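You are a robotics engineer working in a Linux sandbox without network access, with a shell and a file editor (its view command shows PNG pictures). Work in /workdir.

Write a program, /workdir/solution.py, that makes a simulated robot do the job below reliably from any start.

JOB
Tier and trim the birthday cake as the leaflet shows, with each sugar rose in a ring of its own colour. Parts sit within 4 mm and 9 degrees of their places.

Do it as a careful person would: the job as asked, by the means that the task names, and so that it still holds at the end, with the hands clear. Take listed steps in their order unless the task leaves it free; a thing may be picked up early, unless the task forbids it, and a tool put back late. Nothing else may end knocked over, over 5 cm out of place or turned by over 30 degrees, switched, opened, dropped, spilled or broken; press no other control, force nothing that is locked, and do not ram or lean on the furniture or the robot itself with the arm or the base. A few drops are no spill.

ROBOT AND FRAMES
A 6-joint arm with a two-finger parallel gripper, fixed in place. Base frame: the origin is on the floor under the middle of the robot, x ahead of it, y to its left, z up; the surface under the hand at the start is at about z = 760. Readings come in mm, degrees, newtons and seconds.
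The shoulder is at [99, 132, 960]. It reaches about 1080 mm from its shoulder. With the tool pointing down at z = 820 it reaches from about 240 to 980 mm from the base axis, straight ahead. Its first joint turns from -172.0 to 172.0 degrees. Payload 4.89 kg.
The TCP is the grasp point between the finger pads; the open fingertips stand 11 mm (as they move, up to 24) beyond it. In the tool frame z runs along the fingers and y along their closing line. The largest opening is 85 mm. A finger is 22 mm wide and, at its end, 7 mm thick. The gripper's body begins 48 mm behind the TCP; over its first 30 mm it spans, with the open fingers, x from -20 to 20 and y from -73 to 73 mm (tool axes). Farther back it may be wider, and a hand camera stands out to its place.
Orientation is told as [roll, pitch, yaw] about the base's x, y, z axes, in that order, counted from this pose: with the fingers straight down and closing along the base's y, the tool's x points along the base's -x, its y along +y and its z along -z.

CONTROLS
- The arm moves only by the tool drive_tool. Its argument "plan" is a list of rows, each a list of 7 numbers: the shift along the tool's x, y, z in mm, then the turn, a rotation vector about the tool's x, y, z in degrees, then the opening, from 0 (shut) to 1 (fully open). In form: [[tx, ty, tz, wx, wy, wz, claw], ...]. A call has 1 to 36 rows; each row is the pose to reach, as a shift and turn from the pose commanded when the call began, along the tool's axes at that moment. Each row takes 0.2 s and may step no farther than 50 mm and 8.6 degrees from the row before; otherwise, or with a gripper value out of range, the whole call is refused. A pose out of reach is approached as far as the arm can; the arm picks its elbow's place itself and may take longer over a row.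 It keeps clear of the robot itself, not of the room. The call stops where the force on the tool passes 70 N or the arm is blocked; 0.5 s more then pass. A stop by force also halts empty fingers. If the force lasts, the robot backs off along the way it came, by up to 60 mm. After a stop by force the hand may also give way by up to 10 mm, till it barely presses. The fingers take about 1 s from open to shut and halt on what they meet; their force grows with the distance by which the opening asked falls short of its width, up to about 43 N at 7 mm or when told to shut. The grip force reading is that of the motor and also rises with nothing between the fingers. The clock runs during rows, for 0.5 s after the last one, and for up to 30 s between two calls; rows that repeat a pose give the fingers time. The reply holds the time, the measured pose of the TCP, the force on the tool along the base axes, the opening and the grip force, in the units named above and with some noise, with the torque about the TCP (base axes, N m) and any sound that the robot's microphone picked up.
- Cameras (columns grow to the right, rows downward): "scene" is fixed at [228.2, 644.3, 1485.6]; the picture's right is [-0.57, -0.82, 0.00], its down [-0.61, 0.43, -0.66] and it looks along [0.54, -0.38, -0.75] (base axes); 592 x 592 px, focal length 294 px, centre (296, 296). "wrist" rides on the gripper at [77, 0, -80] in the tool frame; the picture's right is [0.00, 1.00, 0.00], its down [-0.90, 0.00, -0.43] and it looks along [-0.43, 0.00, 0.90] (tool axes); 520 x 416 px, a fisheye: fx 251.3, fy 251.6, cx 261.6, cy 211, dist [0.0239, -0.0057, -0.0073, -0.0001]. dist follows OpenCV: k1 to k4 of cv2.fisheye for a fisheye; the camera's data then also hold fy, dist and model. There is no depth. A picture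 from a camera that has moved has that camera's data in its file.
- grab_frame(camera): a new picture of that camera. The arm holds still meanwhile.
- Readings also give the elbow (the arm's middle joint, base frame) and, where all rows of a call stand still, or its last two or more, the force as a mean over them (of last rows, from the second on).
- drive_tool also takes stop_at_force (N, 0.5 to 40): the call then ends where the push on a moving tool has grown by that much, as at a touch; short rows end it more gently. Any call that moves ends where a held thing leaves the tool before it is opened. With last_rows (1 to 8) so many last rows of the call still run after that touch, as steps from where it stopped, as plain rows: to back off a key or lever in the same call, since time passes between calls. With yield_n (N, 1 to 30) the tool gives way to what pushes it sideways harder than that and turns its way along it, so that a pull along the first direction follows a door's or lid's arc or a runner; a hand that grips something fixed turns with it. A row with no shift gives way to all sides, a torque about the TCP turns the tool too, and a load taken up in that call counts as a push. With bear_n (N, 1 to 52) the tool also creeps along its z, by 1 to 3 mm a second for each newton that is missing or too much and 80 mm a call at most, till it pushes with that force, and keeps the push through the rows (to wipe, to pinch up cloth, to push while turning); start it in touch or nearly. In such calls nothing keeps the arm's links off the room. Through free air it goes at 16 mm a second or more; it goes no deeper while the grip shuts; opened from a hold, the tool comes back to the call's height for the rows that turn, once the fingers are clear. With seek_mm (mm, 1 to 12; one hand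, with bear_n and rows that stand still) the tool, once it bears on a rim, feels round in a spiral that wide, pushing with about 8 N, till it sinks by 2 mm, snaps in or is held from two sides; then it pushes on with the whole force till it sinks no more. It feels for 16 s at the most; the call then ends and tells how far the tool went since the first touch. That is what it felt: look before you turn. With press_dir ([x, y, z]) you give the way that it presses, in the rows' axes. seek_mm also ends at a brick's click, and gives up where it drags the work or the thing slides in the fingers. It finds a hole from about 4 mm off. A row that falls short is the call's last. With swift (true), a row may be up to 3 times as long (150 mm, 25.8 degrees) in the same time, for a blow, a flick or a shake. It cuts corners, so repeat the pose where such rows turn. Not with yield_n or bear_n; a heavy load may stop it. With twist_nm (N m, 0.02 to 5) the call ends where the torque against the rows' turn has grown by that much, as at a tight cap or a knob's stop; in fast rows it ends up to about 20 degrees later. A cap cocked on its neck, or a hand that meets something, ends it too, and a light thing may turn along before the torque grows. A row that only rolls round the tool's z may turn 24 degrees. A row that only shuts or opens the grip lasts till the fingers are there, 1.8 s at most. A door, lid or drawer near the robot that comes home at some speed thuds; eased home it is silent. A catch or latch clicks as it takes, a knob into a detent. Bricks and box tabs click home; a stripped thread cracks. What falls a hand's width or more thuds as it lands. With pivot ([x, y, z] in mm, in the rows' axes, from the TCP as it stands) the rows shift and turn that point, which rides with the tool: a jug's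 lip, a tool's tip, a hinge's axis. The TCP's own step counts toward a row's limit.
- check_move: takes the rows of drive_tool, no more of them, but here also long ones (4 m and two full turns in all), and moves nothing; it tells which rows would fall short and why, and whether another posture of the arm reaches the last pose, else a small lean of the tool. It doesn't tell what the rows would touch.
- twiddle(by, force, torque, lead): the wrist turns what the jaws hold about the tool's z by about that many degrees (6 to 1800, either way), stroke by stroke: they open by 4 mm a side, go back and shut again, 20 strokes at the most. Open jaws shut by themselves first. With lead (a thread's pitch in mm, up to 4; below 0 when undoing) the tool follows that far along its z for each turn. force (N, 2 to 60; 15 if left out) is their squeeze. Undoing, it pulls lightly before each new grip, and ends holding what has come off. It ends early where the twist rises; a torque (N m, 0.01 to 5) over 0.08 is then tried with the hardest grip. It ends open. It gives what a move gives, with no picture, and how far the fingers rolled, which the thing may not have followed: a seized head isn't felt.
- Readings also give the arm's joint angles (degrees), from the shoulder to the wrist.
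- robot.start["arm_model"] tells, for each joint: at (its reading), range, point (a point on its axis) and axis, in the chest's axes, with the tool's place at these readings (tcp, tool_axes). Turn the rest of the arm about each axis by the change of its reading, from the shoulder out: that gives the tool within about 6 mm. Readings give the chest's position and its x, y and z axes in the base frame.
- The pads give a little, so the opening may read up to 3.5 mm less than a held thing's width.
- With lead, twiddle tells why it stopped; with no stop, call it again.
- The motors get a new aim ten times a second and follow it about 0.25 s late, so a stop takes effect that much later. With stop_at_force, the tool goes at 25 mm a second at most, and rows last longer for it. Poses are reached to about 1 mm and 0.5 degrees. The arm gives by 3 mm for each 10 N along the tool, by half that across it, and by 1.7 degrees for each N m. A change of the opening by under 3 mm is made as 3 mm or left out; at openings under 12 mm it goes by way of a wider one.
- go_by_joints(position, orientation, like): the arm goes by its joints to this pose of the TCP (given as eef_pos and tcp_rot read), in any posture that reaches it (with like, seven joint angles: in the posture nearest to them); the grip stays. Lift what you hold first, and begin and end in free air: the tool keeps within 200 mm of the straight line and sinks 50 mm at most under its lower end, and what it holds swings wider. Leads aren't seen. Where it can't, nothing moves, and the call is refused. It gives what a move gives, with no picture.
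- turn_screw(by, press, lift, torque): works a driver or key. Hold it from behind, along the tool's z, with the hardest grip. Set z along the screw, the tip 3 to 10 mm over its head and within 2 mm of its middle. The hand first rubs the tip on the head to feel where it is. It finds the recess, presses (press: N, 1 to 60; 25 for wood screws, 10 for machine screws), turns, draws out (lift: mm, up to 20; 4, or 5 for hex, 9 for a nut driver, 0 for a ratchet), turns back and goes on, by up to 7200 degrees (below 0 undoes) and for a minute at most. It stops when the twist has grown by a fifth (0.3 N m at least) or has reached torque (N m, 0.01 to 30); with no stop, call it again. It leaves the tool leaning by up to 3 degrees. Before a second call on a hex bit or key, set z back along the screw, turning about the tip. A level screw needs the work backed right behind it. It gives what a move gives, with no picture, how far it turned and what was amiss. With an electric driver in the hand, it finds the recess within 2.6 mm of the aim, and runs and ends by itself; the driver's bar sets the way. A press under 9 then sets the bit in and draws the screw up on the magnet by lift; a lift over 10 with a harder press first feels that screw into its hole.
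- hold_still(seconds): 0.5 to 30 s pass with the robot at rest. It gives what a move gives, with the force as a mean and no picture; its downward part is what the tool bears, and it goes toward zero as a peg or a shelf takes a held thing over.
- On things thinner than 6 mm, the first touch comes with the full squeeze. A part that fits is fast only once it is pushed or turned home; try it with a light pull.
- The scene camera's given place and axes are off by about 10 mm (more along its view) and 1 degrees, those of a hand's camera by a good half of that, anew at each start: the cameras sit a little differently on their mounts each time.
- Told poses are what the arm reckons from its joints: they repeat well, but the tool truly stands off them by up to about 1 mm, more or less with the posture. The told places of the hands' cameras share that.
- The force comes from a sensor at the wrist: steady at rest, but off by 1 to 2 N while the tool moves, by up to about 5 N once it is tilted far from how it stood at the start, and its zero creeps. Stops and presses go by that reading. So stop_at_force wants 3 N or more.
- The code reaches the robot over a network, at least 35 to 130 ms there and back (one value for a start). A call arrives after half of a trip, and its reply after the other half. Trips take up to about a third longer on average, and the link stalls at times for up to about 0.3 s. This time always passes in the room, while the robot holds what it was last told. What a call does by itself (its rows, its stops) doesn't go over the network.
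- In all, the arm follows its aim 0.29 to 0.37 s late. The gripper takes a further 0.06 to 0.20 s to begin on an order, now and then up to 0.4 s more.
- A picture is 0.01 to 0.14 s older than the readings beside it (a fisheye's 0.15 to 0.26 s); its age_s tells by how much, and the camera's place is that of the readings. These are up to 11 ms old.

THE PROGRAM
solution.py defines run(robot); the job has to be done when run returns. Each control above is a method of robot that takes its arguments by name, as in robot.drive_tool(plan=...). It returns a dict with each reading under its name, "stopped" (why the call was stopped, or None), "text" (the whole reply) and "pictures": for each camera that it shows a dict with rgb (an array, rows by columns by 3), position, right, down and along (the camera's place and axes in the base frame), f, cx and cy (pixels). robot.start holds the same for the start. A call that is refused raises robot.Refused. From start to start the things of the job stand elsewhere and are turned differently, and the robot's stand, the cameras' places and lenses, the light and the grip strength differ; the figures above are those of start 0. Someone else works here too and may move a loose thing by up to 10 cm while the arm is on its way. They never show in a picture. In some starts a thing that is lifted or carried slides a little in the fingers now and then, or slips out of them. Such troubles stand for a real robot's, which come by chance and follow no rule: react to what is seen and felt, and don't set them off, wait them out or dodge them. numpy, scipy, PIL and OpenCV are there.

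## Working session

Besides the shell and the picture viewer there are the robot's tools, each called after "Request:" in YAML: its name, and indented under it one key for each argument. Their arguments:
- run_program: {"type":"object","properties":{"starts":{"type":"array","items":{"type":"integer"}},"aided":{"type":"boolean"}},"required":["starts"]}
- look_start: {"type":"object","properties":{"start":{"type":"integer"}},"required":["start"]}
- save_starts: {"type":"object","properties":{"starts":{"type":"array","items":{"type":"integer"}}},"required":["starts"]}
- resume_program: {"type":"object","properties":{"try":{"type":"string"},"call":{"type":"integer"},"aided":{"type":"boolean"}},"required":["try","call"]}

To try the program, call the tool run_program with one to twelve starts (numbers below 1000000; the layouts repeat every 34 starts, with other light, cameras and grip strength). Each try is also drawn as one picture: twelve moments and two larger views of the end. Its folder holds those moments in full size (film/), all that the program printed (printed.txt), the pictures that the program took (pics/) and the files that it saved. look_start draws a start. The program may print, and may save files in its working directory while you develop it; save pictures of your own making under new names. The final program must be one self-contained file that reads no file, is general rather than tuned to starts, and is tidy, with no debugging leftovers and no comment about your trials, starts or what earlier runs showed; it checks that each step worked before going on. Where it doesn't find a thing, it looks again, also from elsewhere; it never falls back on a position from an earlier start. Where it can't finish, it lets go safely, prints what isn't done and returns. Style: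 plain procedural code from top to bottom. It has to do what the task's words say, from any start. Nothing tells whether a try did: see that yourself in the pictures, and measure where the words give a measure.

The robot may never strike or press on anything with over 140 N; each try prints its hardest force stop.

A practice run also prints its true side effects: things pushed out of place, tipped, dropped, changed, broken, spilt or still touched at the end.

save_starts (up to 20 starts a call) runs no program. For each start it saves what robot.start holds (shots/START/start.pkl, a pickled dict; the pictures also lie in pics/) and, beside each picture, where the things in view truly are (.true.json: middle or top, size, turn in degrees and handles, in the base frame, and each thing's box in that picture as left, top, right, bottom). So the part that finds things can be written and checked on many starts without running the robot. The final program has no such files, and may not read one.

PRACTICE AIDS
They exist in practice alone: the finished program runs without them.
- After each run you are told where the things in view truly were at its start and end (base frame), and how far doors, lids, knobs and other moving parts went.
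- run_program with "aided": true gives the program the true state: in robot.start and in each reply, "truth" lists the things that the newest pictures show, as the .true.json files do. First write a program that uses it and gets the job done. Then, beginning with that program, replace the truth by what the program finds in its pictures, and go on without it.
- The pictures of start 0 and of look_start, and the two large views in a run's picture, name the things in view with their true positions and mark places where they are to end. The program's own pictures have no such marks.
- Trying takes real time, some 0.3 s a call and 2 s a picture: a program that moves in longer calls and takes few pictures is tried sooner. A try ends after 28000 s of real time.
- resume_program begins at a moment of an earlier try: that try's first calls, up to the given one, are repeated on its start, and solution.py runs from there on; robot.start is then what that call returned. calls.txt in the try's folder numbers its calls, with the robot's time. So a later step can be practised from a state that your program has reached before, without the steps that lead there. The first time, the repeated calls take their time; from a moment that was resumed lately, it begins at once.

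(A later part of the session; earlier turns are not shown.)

```bash
cd /workdir && cat src/e_fit.py src/f_shapes.py
```

```text
# ---------------------------------------------------------------- fitting shapes to pictures

def ramp(value):
    return np.clip(value + 0.5, 0, 1)


def balanced(picture):
    """The picture's colours as shares of the icing's white."""
    if "balanced" not in picture:
        picture["balanced"] = cv2.GaussianBlur((picture["rgb"] / now["white"]).astype(np.float32), (0, 0), 0.6)
    return picture["balanced"]


def colour_map(picture, colour):
    """From 0 to 1: how well each pixel matches the colour."""
    if colour not in picture:
        hue, saturation, value = cv2.split(cv2.cvtColor(balanced(picture), cv2.COLOR_RGB2HSV))
        if colour == "hole":
            around = cv2.morphologyEx(value, cv2.MORPH_CLOSE, cv2.getStructuringElement(cv2.MORPH_ELLIPSE, (35, 35)))
            match = ramp((0.84 - value / (around + 0.01)) / 0.16)
        elif colour == "pale":
            match = ramp((0.2 - saturation) / 0.14) * ramp((value - 0.4) / 0.2)
        else:
            match = ramp((value - 0.1) / 0.08) * np.max(
                [ramp(((high - low) / 2 - np.abs(wrap(hue - (low + high) / 2))) / 8) * ramp((saturation - least) / 0.12)
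                 for low, high, least in COLOURS[colour]], 0)
        picture[colour] = match.astype(np.float32)
    return picture[colour]


def lathe(profile, centre=0.0):
    """Points on a solid of revolution about z, from its (height, radius) pairs."""
    spokes = heading(np.arange(0.0, 360.0, 10.0))
    return np.vstack([centre + radius * spokes + height * UP for height, radius in profile])


def placed(body, points):
    return body["origin"] + np.asarray(points, float) @ body["axes"].T


def shifted(body, change, frame):
    """The body after a shift and a turn about its middle, both along the frame's axes."""
    turn = cv2.Rodrigues(frame @ np.radians(change[3:6]))[0]
    middle = body["axes"][:, 2] * body.get("middle", 0.0)
    return dict(body, origin=body["origin"] + middle - turn @ middle + frame @ change[:3], axes=turn @ body["axes"])


def find_edges(picture, body, span):
    """Look up to span pixels to both sides of the body's outline for the edge of its colour.

    One row for each outline point in view: the point in the body's frame, the edge's
    pixel, the outline's normal, the edge's strength and its distance from the outline.
    """
    normals = heading(np.arange(0.0, 360.0, 10.0))[:, :2]
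    steps = np.arange(-span - 2, span + 2.1, 0.5)
    rows = []
    for colour, points in body["pieces"]:
        pixels = project(picture, placed(body, points))
        reach = pixels @ normals.T
        index, way = np.nonzero(reach > reach.max(0) - 0.15)
        lines = pixels[index, None] + steps[:, None] * normals[way, None]
        match, rgb = sample(colour_map(picture, colour), lines), sample(balanced(picture), lines)
        drop = np.clip(match[:, :-8] - match[:, 8:], 0, 1)
        slope = np.linalg.norm(rgb[:, 3:-5] - rgb[:, 5:-3], axis=-1)
        score = drop * np.sqrt(slope) * np.exp(-0.3 * (steps[4:-4] / span) ** 2) + 1e-4
        best = score.argmax(1)
        peak = score ** 6 * (np.abs(steps[4:-4] - steps[4 + best, None]) < 1.1)
        miss = peak @ steps[4:-4] / peak.sum(1)
        seen = sample(free_view(picture), lines).min(1) > 0.9
        rows.append(np.column_stack([points[index], pixels[index] + miss[:, None] * normals[way], normals[way],
                                     drop[np.arange(len(best)), best], miss])[seen])
    return np.vstack(rows)


def edge_misses(picture, body, edges, mount=None):
    offsets = project(picture, placed(body, edges[:, :3]), mount) - edges[:, 3:5]
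    return np.sum(offsets * edges[:, 5:7], 1) * edges[:, 7]


def solve(misses, guess, tolerance):
    """Least squares in which misses beyond the tolerance count little and the unknowns stay near zero."""
    for _ in range(5):
        miss, nudges = misses(guess), 0.01 * np.eye(len(guess))
        slopes = np.column_stack([misses(guess + nudge) - miss for nudge in nudges]) / 0.01
        weighted = slopes.T / (1 + (miss / tolerance) ** 2)
        guess = guess - np.linalg.solve(weighted @ slopes + np.eye(len(guess)), weighted @ miss + guess)
    return guess


def outline_match(pictures, body):
    """The share of the body's outline, as far as it is in view, that lies on an edge."""
    edges = np.vstack([find_edges(picture, body, 3) for picture in pictures])
    return np.sum((edges[:, 7] > 0.35) & (np.abs(edges[:, 8]) < 1.6)) / (len(edges) + 8)


def colour_cover(picture, body):
    """For each of the body's coloured pieces that is in view, the share of it that shows its colour."""
    covers = []
    for colour, points in body["pieces"]:
        pixels = project(picture, placed(body, 0.75 * points + 0.25 * points.mean(0)))
        free = sample(free_view(picture), pixels)
        if free.mean() > 0.5 and colour != "pale":
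            covers.append(free @ sample(colour_map(picture, colour), pixels) / free.sum())
    return covers


def has_moved(picture, body):
    """True if the body's place is in view but none of its coloured pieces is there."""
    matches = [outline_match([picture], dict(body, pieces=[piece])) for piece in body["pieces"]]
    return max(colour_cover(picture, body), default=1) < 0.5 and max(matches) < 0.3


def fit_body(body, pictures, slack, spans=(6, 3, 2), frame=np.eye(3)):
    """Move the body onto its outlines. slack: how freely it shifts and turns along the frame's axes."""
    slack, change = np.array(slack, float), np.zeros(6)

    def misses(guess):
        moved = shifted(body, guess * slack, frame)
        return np.concatenate([edge_misses(picture, moved, found) for picture, found in zip(pictures, edges)])

    for span in spans:
        edges = [find_edges(picture, shifted(body, change * slack, frame), span) for picture in pictures]
        change = solve(misses, change, span / 3)
    body = shifted(body, change * slack, frame)
    return dict(body, match=outline_match(pictures, body))


def top_view(pictures, colour, centre, half, step, quorum=1):
    """The colour as seen on a level square round the centre, and the points of that square."""
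    side = np.arange(-half, half + step / 2, step)
    points = centre + grid(side, side, [0.0]).reshape(len(side), len(side), 3)
    return vote(pictures, colour, points, quorum), points


def vote(pictures, colour, points, quorum):
    """The mean match of the colour at the points, over the pictures that show them."""
    total, count = 0.0, 0.0
    for picture in pictures:
        pixels = project(picture, points)
        free = sample(free_view(picture), pixels)
        total, count = total + free * sample(colour_map(picture, colour), pixels), count + free
    return total / np.maximum(count, quorum)


def find_pattern(pictures, body, half, turns):
    """Slide and turn the body on its level until its coloured marks lie on spots of their colours.

    The result holds "match", the share of the marks that were met.
    """
    spots = {}
    for colour in {colour for colour, _ in body["pieces"]}:
        view, points = top_view(pictures, colour, body["origin"], half + ROSE_CIRCLE + 20, 2.0)
        spots[colour] = np.clip((cv2.GaussianBlur(view, (0, 0), 3) - cv2.GaussianBlur(view, (0, 0), 8)) / 0.3, 0, 2)
    inside = np.linalg.norm(points - body["origin"], axis=-1) <= half
    best = dict(body, match=-1.0)
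    for turn in turns:
        axes, total = turn_z(turn) @ body["axes"], 0.0
        for colour, mark in body["pieces"]:
            cells = np.rint(axes @ mark.mean(0) / 2).astype(int)
            total = total + np.tanh(1.5 * np.roll(spots[colour], (-cells[0], -cells[1]), (0, 1)))
        total = total * inside / len(body["pieces"])
        if total.max() > best["match"]:
            best = dict(body, axes=axes, match=total.max(), origin=points.reshape(-1, 3)[total.argmax()])
    return best


# ---------------------------------------------------------------- the things' shapes

# A part's origin is where it rests on its seat; heights run from there along its axis.
#   outline: (height, radius) of what is coloured       rods: (from, to, radius) of its bulk
#   tip: how far it sinks as it is seated               hoops: (height, radius, thickness) of its brims
#   grips: (height, width, lowest, highest for the pads)
SHAPES = {
    "rose": dict(outline=[(0, 10.5), (5, 13.3), (14.5, 13.8), (19.3, 9)], middle=9.7, tip=21.0,
                 rods=[(9.7, 9.7, 14.6), (-18, 0, 3.2)], hoops=[],
                 grips=[(9.7, 27.2, -99, 99), (-12, 6.3, -99, -2)]),
    "bell": dict(outline=[(0, 19), (2, 19), (37, 14), (42, 11.5), (50.5, 2)], middle=24.0, tip=DOWEL_HEIGHT,
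                 rods=[(14.5, 34, 14.5), (44, 48, 4)], hoops=[(3, 16, 3)], grips=[(27, 28.4, 9, 99)]),
    "candle": dict(outline=[(7, 5.5), (20, 5.5), (33, 5.5), (46, 5.5), (59, 5.5)], middle=33.0, tip=18.0,
                   rods=[(4, 58, 6), (3.5, 3.5, 7.5), (-16, 0, 2.5)], hoops=[], grips=[(44, 10.8, 10, 99)]),
    "pillar": dict(outline=[(45, 12), (55.5, 12)], middle=50.0, tip=49.0,
                   rods=[(8, 48, 12.5), (-43, 0, 6)], hoops=[], grips=[(46, 23.3, 8, 99)]),
    "tier": dict(outline=[(0, 8), (DOWEL_HEIGHT, 8)], middle=0.0, tip=TIER_PEG, rods=[(0, 24, 8)],
                 hoops=[(-12, 45, 12), (-30, 45, 12), (-53, 57, 12)], grips=[(16, 16.0, 2, 99)]),
}


def make_part(kind, colour, origin, axis=UP):
    shape = SHAPES[kind]
    pieces = [(colour, lathe(shape["outline"]))]
    if kind == "pillar":
        pieces.append(("hole", lathe([(PILLAR_HEIGHT - 1.4, 5.2)])))
    return dict(kind=kind, colour=colour, origin=np.array(origin, float), middle=shape["middle"],
                axes=np.column_stack([*across(axis), axis]), pieces=pieces)


def middle_of(part):
    return placed(part, part["middle"] * UP)


def make_cake(origin):
    """The top of the bottom tier: its rings, yellow and pink in turn."""
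    rings = [("pink ring" if k % 2 else "yellow ring", lathe([(0, 9.9)], ROSE_CIRCLE * heading(45.0 * k)))
             for k in range(8)]
    return dict(origin=np.array(origin, float), axes=np.eye(3), pieces=rings)


def make_tier(origin):
    """The top of the top tier: its blue rings, which lie in line with its pegs."""
    rings = [("blue ring", lathe([(0, 8.1)], CANDLE_CIRCLE * heading(45.0 + 90 * k))) for k in range(4)]
    return dict(kind="tier", colour="white", origin=np.array(origin, float), middle=0.0, axes=np.eye(3), pieces=rings)


def make_seats():
    """Every place that the leaflet shows, on the bottom tier ("cake") or on the top tier."""
    def seat(kind, colour, base, offset, mark=None):
        marks = [(mark[0], lathe([(0, mark[1])], offset))] if mark else []
        return dict(kind=kind, colour=colour, base=base, offset=offset, marks=marks, filled=False)

    seats = [seat("tier", "white", "cake", (PILLAR_HEIGHT + TIER_HEIGHT - TIER_PEG) * UP),
             seat("bell", "brass", "tier", 0 * UP)]
    for angle in 0.0, 90.0, 180.0, 270.0:
        straight, slanting = heading(angle), heading(angle + 45)
        seats += [seat("rose", "pink", "cake", ROSE_CIRCLE * slanting, ("pink ring", 9.9)),
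                  seat("rose", "yellow", "cake", ROSE_CIRCLE * straight, ("yellow ring", 9.9)),
                  seat("pillar", "pale", "cake", PILLAR_CIRCLE * slanting, ("hole", 6.3)),
                  seat("candle", "blue", "tier", CANDLE_CIRCLE * slanting, ("blue ring", 8.1))]
    return seats


def seat_place(seat):
    return placed(world[seat["base"]], seat["offset"])


def seated_part(seat):
    return make_part(seat["kind"], seat["colour"], seat_place(seat))


def bench_solids(middle):
    """The bench round the middle of its cake place: top, wall, shelf, shutter, leaflet; and the robot's stand."""
    def block(low, high):
        return box(middle + (np.array(low) + high) / 2, (np.array(high) - low) / 2, np.eye(3))

    slope = Rotation.from_euler("y", -61, degrees=True).as_matrix()
    return [block([-200, -1500, -300], [400, 520, 0]), block([380, -1500, 0], [500, 900, 900]),
            block([305, -1500, 175], [400, 900, 225]), block([305, -1500, 330], [400, 900, 900]),
            box(middle + [172, 0, 0] + slope @ [150, 0, -80], [158, 218, 82], slope),
            drum([30, 0, 1050], 130, 1000)]


def part_solids(part):
    shape = SHAPES[part["kind"]]
    return ([rod(placed(part, low * UP), placed(part, high * UP), radius) for low, high, radius in shape["rods"]]
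            + [drum(placed(part, height * UP) + thick * UP, radius + thick, 2 * thick)
               for height, radius, thick in shape["hoops"]])


def part_balls(part):
    """The part as balls [x, y, z, radius], in the frame that its place is given in."""
    shape = SHAPES[part["kind"]]
    balls = [[0, 0, height, radius] for low, high, radius in shape["rods"]
             for height in np.linspace(low, high, 1 + int(np.ceil((high - low) / 7)))]
    balls += [[*(radius * way[:2]), height, thick] for height, radius, thick in shape["hoops"]
              for way in heading(np.arange(0.0, 360.0, 20.0))]
    balls = np.array(balls, float)
    return np.column_stack([placed(part, balls[:, :3]), balls[:, 3]])


def obstacles(skip=None):
    """Everything known on the bench as solids, but for the part to skip."""
    top = world["cake"]["origin"]
    solids = world["bench"] + [drum(top, CAKE_RADIUS + 2, CAKE_HEIGHT), drum(top - 68 * UP, 130, 19)]
    if world["tray"]:
        tray = world["tray"]
        floor_and_blocks = [([0, 0, 2], [139, 120, 2]), ([-67, 0, 15], [45.5, 100, 15]), ([95.5, 0, 13], [18.5, 100, 13])]
        rims = [([side * 138, 0, 6], [2, 120, 6]) for side in (-1, 1)] + [([0, side * 118, 6], [140, 2, 6]) for side in (-1, 1)]
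        solids += [box(placed(tray, centre), half, tray["axes"]) for centre, half in floor_and_blocks + rims]
    solids += world["rack"]
    seated = [seated_part(seat) for seat in world["seats"] if seat["filled"]]
    for part in world["parts"] + seated:
        if part is not skip:
            solids += part_solids(part)
    return solids
```

```bash
cd /workdir && cat src/g_find.py src/h_travel.py
```

```text
# ---------------------------------------------------------------- finding the things

def find_blobs(pictures, colour, centre, half, heights, blur):
    """The places where the pictures agree on a lump of the colour, the surest first."""
    side = np.arange(-half, half + 1, 3.0)
    points = (centre * [1, 1, 0] + grid(side, side, heights)).reshape(len(side), len(side), len(heights), 3)
    score = ndimage.gaussian_filter(vote(pictures, colour, points, 2), blur / 3, mode="nearest")
    score, points = score[score > 0.52], points[score > 0.52]
    blobs = []
    while len(score) and len(blobs) < 12:
        blobs.append(points[score.argmax()])
        rest = np.linalg.norm(points - blobs[-1], axis=1) > 23
        score, points = score[rest], points[rest]
    return blobs


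def pin_evidence(pictures, head, ways):
    """From 0 to 1, for each way: how clearly a pale pin stands out from a rose's head along it."""
    total, count = 0.0, 0.0
    for picture in pictures:
        sight = unit(head - camera_pose(picture)[0])
        spine = np.arange(12.0, 27.0, 2.0)[:, None] * ways[:, None]
        side = unit(np.cross(ways, sight))[:, None, None]
        pixels = project(picture, head + spine[:, :, None] + np.array([-4.8, -1.5, 1.5, 4.8])[:, None] * side)
        rgb = np.log(sample(balanced(picture), pixels) + 0.15)
        contrast = np.tanh(np.linalg.norm(rgb[:, :, [1, 2]] - rgb[:, :, [0, 3]], axis=-1) / 0.3)
        pale = sample(colour_map(picture, "pale"), pixels[:, :, 1:3])
        hidden = (spine @ sight > 0) & (np.linalg.norm(np.cross(spine, sight), axis=-1) < 15)
        seen = sample(free_view(picture), pixels).min(-1) * ~hidden
        total, count = total + np.sum(seen * np.sqrt(np.prod(contrast * pale, -1)), 1), count + seen.sum(1)
    return total / (count + 4)


def fit_rose(pictures, colour, head):
    """A rose round this spot: its head by the outline, its axis by the pin."""
    rose = make_part("rose", colour, head - SHAPES["rose"]["middle"] * UP)
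    slopes = grid(np.arange(0, 360, 3), np.arange(-90, 91, 3))
    ways = np.cos(np.radians(slopes[:, 1:])) * heading(slopes[:, 0]) + np.sin(np.radians(slopes[:, 1:])) * UP
    for spans in (6, 3), (3, 2):
        rose = fit_body(rose, pictures, [4, 4, 4, 0, 0, 0], spans)
        head = middle_of(rose)
        room = head[2] - floor_under(head)
        ways = ways[ways[:, 2] * 30 > -room - 2]
        evidence = pin_evidence(pictures, head, ways)
        standing = room > 22 and evidence.max() < 0.5 or ways[evidence.argmax(), 2] < -0.85
        axis = UP if standing else -unit(evidence ** 12 @ ways + 1e-20 * ways[evidence.argmax()])
        rose = dict(make_part("rose", colour, head - rose["middle"] * axis, axis), pin=evidence.max())
        ways = ways[angle_between(ways, ways[evidence.argmax()]) < 20]
    return fit_body(rose, pictures, [2, 2, 2, 0, 0, 0], (2,))


def floor_under(point):
    """The height of the bench, or of the bottom tier where that lies under the point."""
    top = world["cake"]["origin"]
    return top[2] if np.hypot(*(point - top)[:2]) < CAKE_RADIUS else world["table"]


def in_the_open(part):
    """False for what seems to lie in the leaflet, the shelf or the wall."""
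    return all(distance_to(solid, middle_of(part)) > 3 for solid in world["bench"])


def find_trimmings(pictures, centre, half):
    """The roses, the bell and the candles on the bench within half of the centre."""
    table, parts = world["table"], []
    for spot in find_blobs(pictures, "blue", centre, half, table + np.arange(52, 65, 3), 2):
        parts.append(fit_body(make_part("candle", "blue", spot - 33 * UP), pictures, [4, 4, 6, 0, 0, 0]))
    for colour in "yellow", "pink":
        for spot in find_blobs(pictures, colour, centre, half, table + np.arange(6, 55, 3), 5):
            if np.hypot(*(spot - world["cake"]["origin"])[:2]) < CAKE_RADIUS + 25:
                continue
            bell = fit_body(make_part("bell", "brass", [*spot[:2], table + 3]), pictures, [4, 4, 3, 0, 0, 0])
            parts.append(bell if colour == "yellow" and bell["match"] > 0.6 else fit_rose(pictures, colour, spot))
    kept = []
    for part in sorted(parts, key=lambda part: (part["kind"] != "bell", -part["match"])):
        apart = all(np.linalg.norm(middle_of(part) - middle_of(other)) > 18 for other in kept)
        if part["match"] > 0.4 and apart and in_the_open(part):
            kept.append(part)
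    return kept


def find_tray(pictures, centre):
    """The purple tray: its middle, and its axes with x along its long side and away from the robot."""
    view, points = top_view(pictures, "purple", np.array([*centre[:2], world["table"] + 11]), 260, 1.5)
    labels = ndimage.label(view > 0.5)[0]
    spread = points[(labels > 0) & (np.bincount(labels.ravel())[labels] > 100)][:, :2].astype(np.float32)
    if len(spread) == 0:
        return None
    middle, size, turn = cv2.minAreaRect(spread)
    turn = wrap(turn if size[0] > size[1] else turn + 90, 180)
    whole = np.abs(np.sort(size) - [240, 279]).max() < 8
    return dict(origin=np.array([*middle, world["table"]]), axes=turn_z(turn)) if whole else None


def find_pillars(pictures, centre, half, base):
    """The pillars that stand with their collars at this height: dark sockets in pale rims."""
    centre = np.array([*centre[:2], base + PILLAR_HEIGHT - 1])
    hole, points = top_view(pictures, "hole", centre, half, 1.0, 2)
    rim = top_view(pictures, "pale", centre, half, 1.0, 2)[0] * (1 - hole)
    around = [np.roll(rim, np.rint(8.5 * way[:2]).astype(int), (0, 1)) for way in heading(np.arange(0, 360, 30))]
    score = cv2.GaussianBlur(hole, (0, 0), 2) * np.mean(around, 0) ** 2
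    spots = points[(score == ndimage.maximum_filter(score, 23)) & (score > 0.55)]
    pillars = [fit_body(make_part("pillar", "pale", [*spot[:2], base]), pictures, [2, 2, 0.3, 0, 0, 0], (3, 2))
               for spot in spots]
    return [pillar for pillar in pillars if pillar["match"] > 0.35 and in_the_open(pillar)]


# ---------------------------------------------------------------- getting about

def load_balls():
    return None if now["held"] is None else part_balls(now["held"])


def routes(start, goal):
    """Ways from start to goal, the quickest first: straight, over the top, drawn back; then scattered detours."""
    found = [[goal]]
    for lift, back in grid([0, 35, 70, 110, 160, 220, 300], [0, 70, 150]):
        height = min(start[2], goal[2]) + lift
        rise, fall = [np.array([*(pose[:2] - back * unit(pose[:2])), max(height, pose[2]), *pose[3:]])
                      for pose in (start, goal)]
        half = (rise + fall) / 2
        easy = np.array([*(unit(half[:2]) * np.clip(np.hypot(*half[:2]), 520, 700)), half[2], half[3], 0])
        found += [[rise, goal], [fall, goal], [rise, fall, goal], [rise, easy, fall, goal]]

    def rows(route):
        legs = np.diff([start] + route, axis=0)
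        return np.sum(np.maximum(np.linalg.norm(legs[:, :3], axis=1) / 45, np.hypot(*legs[:, 3:].T) / 7.6) + 1)

    scatter = np.random.default_rng(0).uniform([-120, -80, 0, -30, -25], [40, 80, 130, 30, 25], (120, 2, 5))
    detours = [[raised(start, first[2] / 2), start + first, goal + second, raised(goal, second[2] / 2), goal]
               for first, second in scatter]
    return sorted(found, key=rows) + detours


def travel(goal, step=45.0, settle=3):
    """Go to the pose by a way that keeps the arm, the hand and what it holds clear of everything."""
    start, solids, load = now["pose"], obstacles(), load_balls()
    opening = max(now["opening"], now["width"])
    at_start, at_goal = clearance([start, goal], opening, solids, load)
    best, best_margin = None, 7.0
    for route in routes(start, goal) if at_goal > 0 else []:
        poses = np.vstack([steps_along(a, b, 12.0, 4.0) for a, b in zip([start] + route, route)])
        from_start, to_goal = (np.linalg.norm((poses - end) * [1, 1, 1, 2, 2], axis=1) for end in (start, goal))
        room = clearance(poses, opening, solids, load, 21.0)
        margin = room[room < np.minimum(at_start + 0.25 * from_start, at_goal + 0.25 * to_goal) - 3].min(initial=20)
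        if margin > best_margin:
            best, best_margin = route, margin
        if margin >= 20:
            break
    if best is None:
        raise Trouble("there is no clear way")
    arrived = move(*best, step=step, settle=settle)
    check_hold()
    if not arrived:
        raise Trouble(f"a move ended early ({now['reply']['stopped']})")


def look_at(target, count=1, distance=210.0, slants=(0, 20, 40), earlier=()):
    """Pictures of the target from that many sides, all well apart from the earlier ones."""
    if now["held"] is None:
        now["opening"] = FULL_OPEN
    yaw, slant, offset, reach = grid(np.arange(-165, 190, 15), slants, [20, 32], [distance, 1.25 * distance]).T
    sights = np.sin(np.radians(slant))[:, None] * heading(yaw) - np.cos(np.radians(slant))[:, None] * UP
    poses = np.column_stack([target - reach[:, None] * sights, yaw, slant - offset + 8])
    poses[:, :3] -= hand_axes(poses) @ CAMERA_AT
    solids = obstacles()
    lines = target - np.arange(35.0, 200.0, 10.0)[:, None] * sights[:, None]
    merit = 0.3 * np.minimum(ball_gap(lines, np.zeros(lines.shape[1]), solids, 12.0), 12) - (reach - distance) / 25
    merit[clearance(poses, now["opening"], solids, load_balls()) < 24] = -np.inf
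    pictures = list(earlier)
    for _ in range(count + 3):
        apart = np.min([angle_between(sights, target - camera_pose(p)[0]) for p in pictures] + [45 + 0 * yaw], 0)
        effort = np.linalg.norm((poses - now["pose"]) / [200, 200, 200, 45, 45], axis=1)
        best = np.argmax(merit + apart / 4 - effort)
        if len(pictures) == count + len(earlier) or merit[best] == -np.inf:
            break
        merit[best] = -np.inf
        try:
            travel(poses[best])
        except Trouble:
            if now["reply"]["stopped"]:
                raise
            continue
        pictures.append(take_picture())
    if len(pictures) == len(earlier):
        raise Trouble("there is no place to look from")
    return pictures
```

```bash
cd /workdir && cat src/i_survey.py src/j_plan.py
```

```text
# ---------------------------------------------------------------- keeping track of the bench

def find_cake():
    """Look over the bench from high up, in front of the robot and to both sides, for the ring of rings."""
    for angle, radius in (25, 610), (25, 520), (-5, 580), (50, 600), (-35, 580):
        if not move([*(radius * heading(angle)[:2]), BENCH_TOP + 370, angle - 25, -8], settle=3):
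            break
        picture = take_picture()
        pixels = picture["rgb"].reshape(-1, 3)
        low, high = np.percentile(pixels.min(1), [90, 96])
        now["white"] = np.median(pixels[(pixels.min(1) >= low) & (pixels.min(1) <= high)], 0)
        guess = make_cake([*now["position"][:2], BENCH_TOP + CAKE_HEIGHT])
        cake = fit_body(find_pattern([picture], guess, 300, range(-45, 45, 3)), [picture], [5, 5, 10, 0, 0, 2])
        if cake["match"] > 0.7 and len(find_edges(picture, cake, 2)) > 200:
            now["white"] = np.median(sample(picture["rgb"], project(picture, lathe([(0, 68)], cake["origin"]))), 0)
            return cake
    raise Trouble("the bottom tier is not to be seen")


def note_bench(cake):
    table = cake["origin"][2] - CAKE_HEIGHT
    world.update(cake=cake, table=table, middle=np.array([*cake["origin"][:2], table]))
    world["bench"] = bench_solids(world["middle"])


def calibrate():
    """Find how the hand camera sits on its mount from several views of the cake's rings."""
    cake = world["cake"]
    pictures = look_at(cake["origin"], 2, 215, (0, 10))
    pictures = look_at(cake["origin"], 4, 215, (-20, 25, 42), pictures)
    seen = [(p, fit_body(find_pattern([p], cake, 34, range(-6, 7, 2)), [p], [5, 5, 10, 1, 1, 2])) for p in pictures]
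    seen = [(picture, find_edges(picture, body, 2)) for picture, body in seen if body["match"] > 0.7]
    slack = np.array([20, 20, 20, 0, 0, 5, 10, 10, 10, 1, 1, 1])

    def misses(guess):
        moved = shifted(cake, (guess * slack)[:6], np.eye(3))
        return np.concatenate([edge_misses(picture, moved, edges, (guess * slack)[6:]) for picture, edges in seen])

    if len(seen) < 4:
        raise Trouble("the cake's rings were seen from too few sides")
    best = solve(misses, solve(misses, np.zeros(12), 20.0), 0.5)
    if np.median(np.abs(misses(best))) > 0.5:
        raise Trouble("the views of the cake do not agree")
    now["mount"] = (best * slack)[6:]
    note_bench(shifted(cake, (best * slack)[:6], np.eye(3)))


def with_marks(name, body):
    """A tier with all that shows its place: empty rings and holes, and the parts seated on it."""
    pieces = []
    for seat in world["seats"]:
        if seat["base"] == name and seat["filled"] and seat["kind"] in ("rose", "candle"):
            pieces += make_part(seat["kind"], seat["colour"], 0 * UP)["pieces"]
            pieces[-1] = pieces[-1][0], pieces[-1][1] + seat["offset"]
        elif seat["base"] == name and not seat["filled"]:
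            pieces += seat["marks"]
    return dict(body, pieces=pieces)


def locate(name, pictures):
    """Measure anew where the bottom tier ("cake") or the seated top tier stands."""
    slack = [3, 3, 0, 0, 0, 2]
    body = fit_body(with_marks(name, world[name]), pictures, slack)
    if body["match"] < 0.55:
        body = fit_body(with_marks(name, find_pattern(pictures, world[name], 130, range(-44, 45, 4))), pictures, slack)
    log("locate", name, body["origin"] - world[name]["origin"], body["match"])
    if body["match"] < 0.45:
        raise Trouble(f"the {name} is not where it was")
    world[name] = dict(body, pieces=world[name]["pieces"])


def note_parts(found, pictures, kinds):
    """Put newly found parts on the list, and strike off those that the pictures show to be gone."""
    kept = []
    for part in world["parts"]:
        middle = middle_of(part)
        replaced = any(np.linalg.norm(middle_of(new) - middle) < 20 for new in found)
        in_view = sum(sample(free_view(picture), project(picture, middle[None]))[0] > 0.9
                      and np.linalg.norm(camera_pose(picture)[0] - middle) < 330 for picture in pictures)
        gone = in_view >= 2 and outline_match(pictures, part) < 0.2
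        if part["kind"] not in kinds or not (replaced or gone):
            kept.append(part)
    world["parts"] = kept + found


def survey_trimmings():
    """Look over the right of the bench for the tray, the roses, the bell and the candles."""
    pictures = []
    for offset, slants in ([-90, -330, 15], (0,)), ([130, -330, 15], (20,)), ([-90, -330, 15], (25,)), ([130, -330, 15], (25,)):
        pictures = look_at(world["middle"] + offset, 1, 280, slants, pictures)
    centre = world["middle"] + [40, -340, 0]
    for _ in range(3):
        world["tray"] = find_tray(pictures, centre) or world["tray"]
        if world["tray"]:
            return note_parts(find_trimmings(pictures, centre, 260), pictures, ("rose", "bell", "candle"))
        pictures = look_at(centre, 1, 320, (0, 20), pictures)
    raise Trouble("the tray of trimmings is not to be seen")


def find_loose_tier(pictures, centre, half):
    guess = make_tier([*centre[:2], world["table"] + TIER_HEIGHT + 4])
    tier = fit_body(find_pattern(pictures, guess, half, range(-45, 45, 5)), pictures, [5, 5, 2, 2, 2, 5])
    return [tier] if tier["match"] > 0.7 and in_the_open(tier) else []


def survey_pillars_and_tier():
    """Look over the left of the bench for the pillars in their rack and for the top tier."""
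    centre = world["middle"] + [20, 300, 90]
    pictures = look_at(centre, 2, 270, (10, 30, 45))
    found = find_pillars(pictures, centre, 190, world["table"] + 56)
    if len(found) >= 3 and not world["rack"]:
        spots = np.array([pillar["origin"] for pillar in found])
        axes = turn_z(bearing(np.linalg.svd(spots - spots.mean(0))[2][0]))
        world["rack"] = [box(spots.mean(0) - 37 * UP, [110 + 28 * (4 - len(found)), 21, 19], axes)]
    note_parts(found + find_loose_tier(pictures, centre, 220), pictures, ("pillar", "tier"))


def survey(kind):
    return survey_pillars_and_tier() if kind in ("pillar", "tier") else survey_trimmings()


def look_closely(part):
    """The part as measured from close by, or the like of it nearby if it has been moved."""
    kind, colour = part["kind"], part["colour"]
    for _ in range(3):
        centre, pictures = middle_of(part), []
        for count in 2, 1, 1:
            pictures = look_at(centre, count, 200, (0, 20, 40, 50) if kind == "pillar" else (0, 20, 40), pictures)
            if kind == "pillar":
                note_parts(find_pillars(pictures, centre, 120, world["table"] + 56), pictures, ("pillar",))
            elif kind == "tier":
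                note_parts(find_loose_tier(pictures, centre, 130), pictures, ("tier",))
            else:
                note_parts(find_trimmings(pictures, centre, 120), pictures, ("rose", "bell", "candle"))
            like = [other for other in loose(kind, colour) if np.linalg.norm(middle_of(other) - centre) < 150]
            near = min(like, key=lambda other: np.linalg.norm(middle_of(other) - centre), default=None)
            if near is None or near is part:
                continue
            if np.linalg.norm(middle_of(near) - centre) > 30:
                break
            upright = near["axes"][2, 2] > 0.99
            if upright or len(pictures) > 3 or len(pictures) > 2 and near.get("pin", 1) > 0.4:
                return near, pictures
        if near is None or near is part:
            break
        part = near
    world["parts"] = [other for other in world["parts"] if other is not part]
    raise Trouble(f"the {kind} is not where it was")


def mishaps_at(part):
    """The attempts that failed on a part in this place."""
    return [mishap for mishap in world["mishaps"] if np.linalg.norm(mishap["place"] - middle_of(part)) < 6]


def loose(kind, colour):
    return [part for part in world["parts"] if (part["kind"], part["colour"]) == (kind, colour)]


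# ---------------------------------------------------------------- choosing a grip

YAWS = np.arange(-165.0, 200.0, 15.0)
PLAY = 11.0     # how much wider than a part the fingers stand when they go round it
HOVER = 50.0


def turns_of(yaw, period):
    """The yaws in the wrist's range that differ from this one by whole periods."""
    yaws = wrap(yaw, period) + period * np.arange(-4, 5)
    return yaws[(yaws > -180) & (yaws < 215)]


def shaft_room(poses, opening, solids, heights):
    """The least room that the hand has on its way straight down to each pose."""
    room = clearance(poses, opening, solids, limit=12.0)
    for height in heights:
        clear = room > 0
        if clear.any():
            above = clearance(poses[clear] + [0, 0, height, 0, 0], opening, solids, limit=25.0)
            room[clear] = np.minimum(room[clear], above - min(height / 4, 8))
    return room


def list_grips(part, skews, play):
    """The ways to take the part with room to spare, the best first.

    skews: how far the fingers' closing line may stand off square to a leaning part.
    Each grip holds the hand's pose and "slant", the hand's tilt at which the part stands upright.
    """
    kind, axis, solids, grips = part["kind"], part["axes"][:, 2], obstacles(part), []
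    if kind == "tier":
        yaws = turns_of(bearing(part["axes"][:, 0]), 90)
    elif abs(axis[2]) > 0.99:
        yaws = YAWS
    else:
        yaws = np.concatenate([turns_of(bearing(axis) + skew, 180) for skew in skews])
    tilts = np.arange(-70, 50, 5) if len(yaws) < 20 else np.arange(-60, 50, 10)
    depths = [5, 7, 10] if kind == "rose" else [6, 9, 12, 16]
    for rank, (height, width, lowest, highest) in enumerate(SHAPES[kind]["grips"]):
        yaw, tilt, aside, depth = grid(yaws, tilts, [-5, 0, 5], depths).T
        poses = np.column_stack([0 * yaw, 0 * yaw, 0 * yaw, yaw, tilt])
        axes, tip = hand_axes(poses), finger_reach(width)
        touch = np.column_stack([aside, 0 * aside, tip - depth])
        poses[:, :3] = placed(part, height * UP) - np.einsum("nij,nj->ni", axes, touch)
        corners = poses[:, None, :3] + grid([-11, 11], [-3, 3], [tip, tip - 37]) @ axes.transpose(0, 2, 1)
        along, skew = (corners - part["origin"]) @ axis, np.abs(axes[:, :, 1] @ axis)
        slant = wrap(tilt - np.degrees(np.arctan2(-heading(yaw) @ axis, axis[2])))
        fits = (along.min(1) > lowest) & (along.max(1) < highest) & ((np.abs(slant) < 45) | (axis[2] < 0.9))
        fits &= (rank == 0) | (skew < 0.2)
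        room = np.full(len(poses), -1.0)
        room[fits] = shaft_room(poses[fits], width + play, solids, (8, 20, 35, HOVER))
        merit = (np.minimum(room, 4.5) + 0.25 * depth - 0.12 * np.abs(aside) - 0.012 * np.abs(tilt) - 2.5 * rank
                 - 4 * skew - 0.004 * np.abs(yaw - now["pose"][3]))
        for failed in [mishap["pose"] for mishap in mishaps_at(part) if mishap["pose"] is not None]:
            merit -= 2 * (np.abs(poses[:, 3:] - failed[3:]).max(1) < 12)
        for k in np.flatnonzero(room > 0.8):
            grips.append(dict(pose=poses[k], height=height, width=width, play=play, slant=slant[k],
                              merit=merit[k], room=room[k]))
    return sorted(grips, key=lambda grip: -grip["merit"])


def in_tool(part, position, axes):
    """The part's place in the frame of a tool that stands so."""
    return dict(part, origin=(part["origin"] - position) @ axes, axes=axes.T @ part["axes"])


def in_base(held, position, axes):
    return dict(held, origin=position + axes @ held["origin"], axes=axes @ held["axes"])


def putting_poses(held, place, yaws, lean=0.0):
    """The hand's poses that bring the held part's origin to the place, leaning so far from upright."""
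    slant = np.degrees(np.arctan2(-held["axes"][0, 2], -held["axes"][2, 2]))
    poses = np.column_stack([np.zeros((len(yaws), 3)), yaws, np.full(len(yaws), wrap(slant + lean))])
    poses[:, :3] = place - hand_axes(poses) @ held["origin"]
    return poses


def plan_seating(held, width, seats, solids):
    """The best seat for the held part, the hand's yaw there and how far above it to let go."""
    best = None
    for seat in seats:
        yaws = YAWS
        if held["kind"] == "tier":
            twist = bearing(hand_axes([0, 0, 0, 0, putting_poses(held, UP, [0])[0, 4]]) @ held["axes"][:, 0])
            yaws = turns_of(bearing(world["cake"]["axes"][:, 0]) - twist, 90)
        for drop in 1.5, 3.5, 5.5:
            poses = putting_poses(held, seat_place(seat) + drop * UP, yaws)
            room = shaft_room(poses, width + PLAY, solids, (8, 20, 35, HOVER + 15))
            merit = (np.minimum(room, 4) + np.minimum(clearance(poses + [0, 0, 15, 0, 0], width, solids), 25) / 10
                     - 0.7 * drop - 0.008 * np.abs(yaws - now["pose"][3]) - 100 * (room < 1.5))
            if room[merit.argmax()] >= 1.5 and (best is None or merit.max() > best["merit"]):
                best = dict(seat=seat, yaw=yaws[merit.argmax()], drop=drop, merit=merit.max())
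    return best


def plan_laying(held, width, solids, widely):
    """A pose that puts the held part down on the free bench, such that it can be taken up well.

    The bell and the top tier are stood up. The others go on their side, or widely on their head too.
    """
    spots = world["middle"] + grid([-60, 20], [-540, -620], [0])
    spot = spots[np.argmax(ball_gap(spots[:, None] + 45 * UP, np.zeros(1), solids[len(world["bench"]):], 90.0))]
    leans = [0] if held["kind"] in ("bell", "tier") else [-90, 90] + widely * [-115, 115, -140, 140, 180]
    balls, best = part_balls(held), None
    for lean, drop in grid(leans, [0, 2.5, 5]):
        poses = putting_poses(held, spot, YAWS, lean)
        poses[:, 2] = spot[2] + drop - np.min(balls[:, :3] @ hand_axes(poses[0])[2] - balls[:, 3])
        room = shaft_room(poses, width + PLAY, solids, (10, HOVER))
        for swing in -20, 20:
            again = np.column_stack([np.tile(spot + 35 * UP, (len(YAWS), 1)),
                                     wrap(YAWS + 90 + 90 * np.sign(lean)) + swing, np.full(len(YAWS), -45.0)])
            room[(clearance(again, 40, solids) < 8) & (0 < abs(lean) < 180)] = -1
        merit = (np.minimum(room, 3) - 0.6 * drop - 0.005 * np.abs(YAWS - now["pose"][3]) - 100 * (room < 1)
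                 - 0.1 * max(abs(lean) - 90, 0))
        if room[merit.argmax()] >= 1 and (best is None or merit.max() > best["merit"]):
            best = dict(pose=poses[merit.argmax()], drop=drop, merit=merit.max())
    return best


def choose_grip(part, seats):
    """The best grip from which the part goes straight into a seat, else one to put it down with."""
    solids, square = obstacles(part), list_grips(part, [0], PLAY)
    for stage in "seat", "lay", "lay anyhow", "tight":
        direct, choices, tried = stage == "seat", [], set()
        grips = square if stage in ("seat", "lay") else list_grips(part, [-30, -15, 0, 15, 30], PLAY - 4 * (stage == "tight"))
        liked = 0 if part["kind"] in ("tier", "bell") else 20
        for grip in sorted(grips, key=lambda grip: direct * 0.025 * abs(grip["slant"] - liked) - grip["merit"]):
            held = in_tool(part, grip["pose"][:3], hand_axes(grip["pose"]))
            key = (round(grip["slant"]), *np.round(held["origin"]))
            tilt = abs(grip["slant"]) if direct else abs(abs(grip["slant"]) - 90) * (stage == "lay")
            if key in tried or len(choices) >= 5 or len(tried) > 40 or tilt > 66 or direct and grip["width"] < 8:
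                continue
            tried.add(key)
            if direct:
                plan = plan_seating(held, grip["width"], seats, solids)
            else:
                plan = plan_laying(held, grip["width"], solids, stage != "lay")
            if plan:
                choices.append((grip["merit"] + 0.5 * plan["merit"] - direct * 0.025 * abs(grip["slant"] - liked), grip))
        if choices:
            return dict(max(choices, key=lambda choice: choice[0])[1], direct=direct)
    raise Trouble(f"there is no room to grip the {part['kind']}")
```

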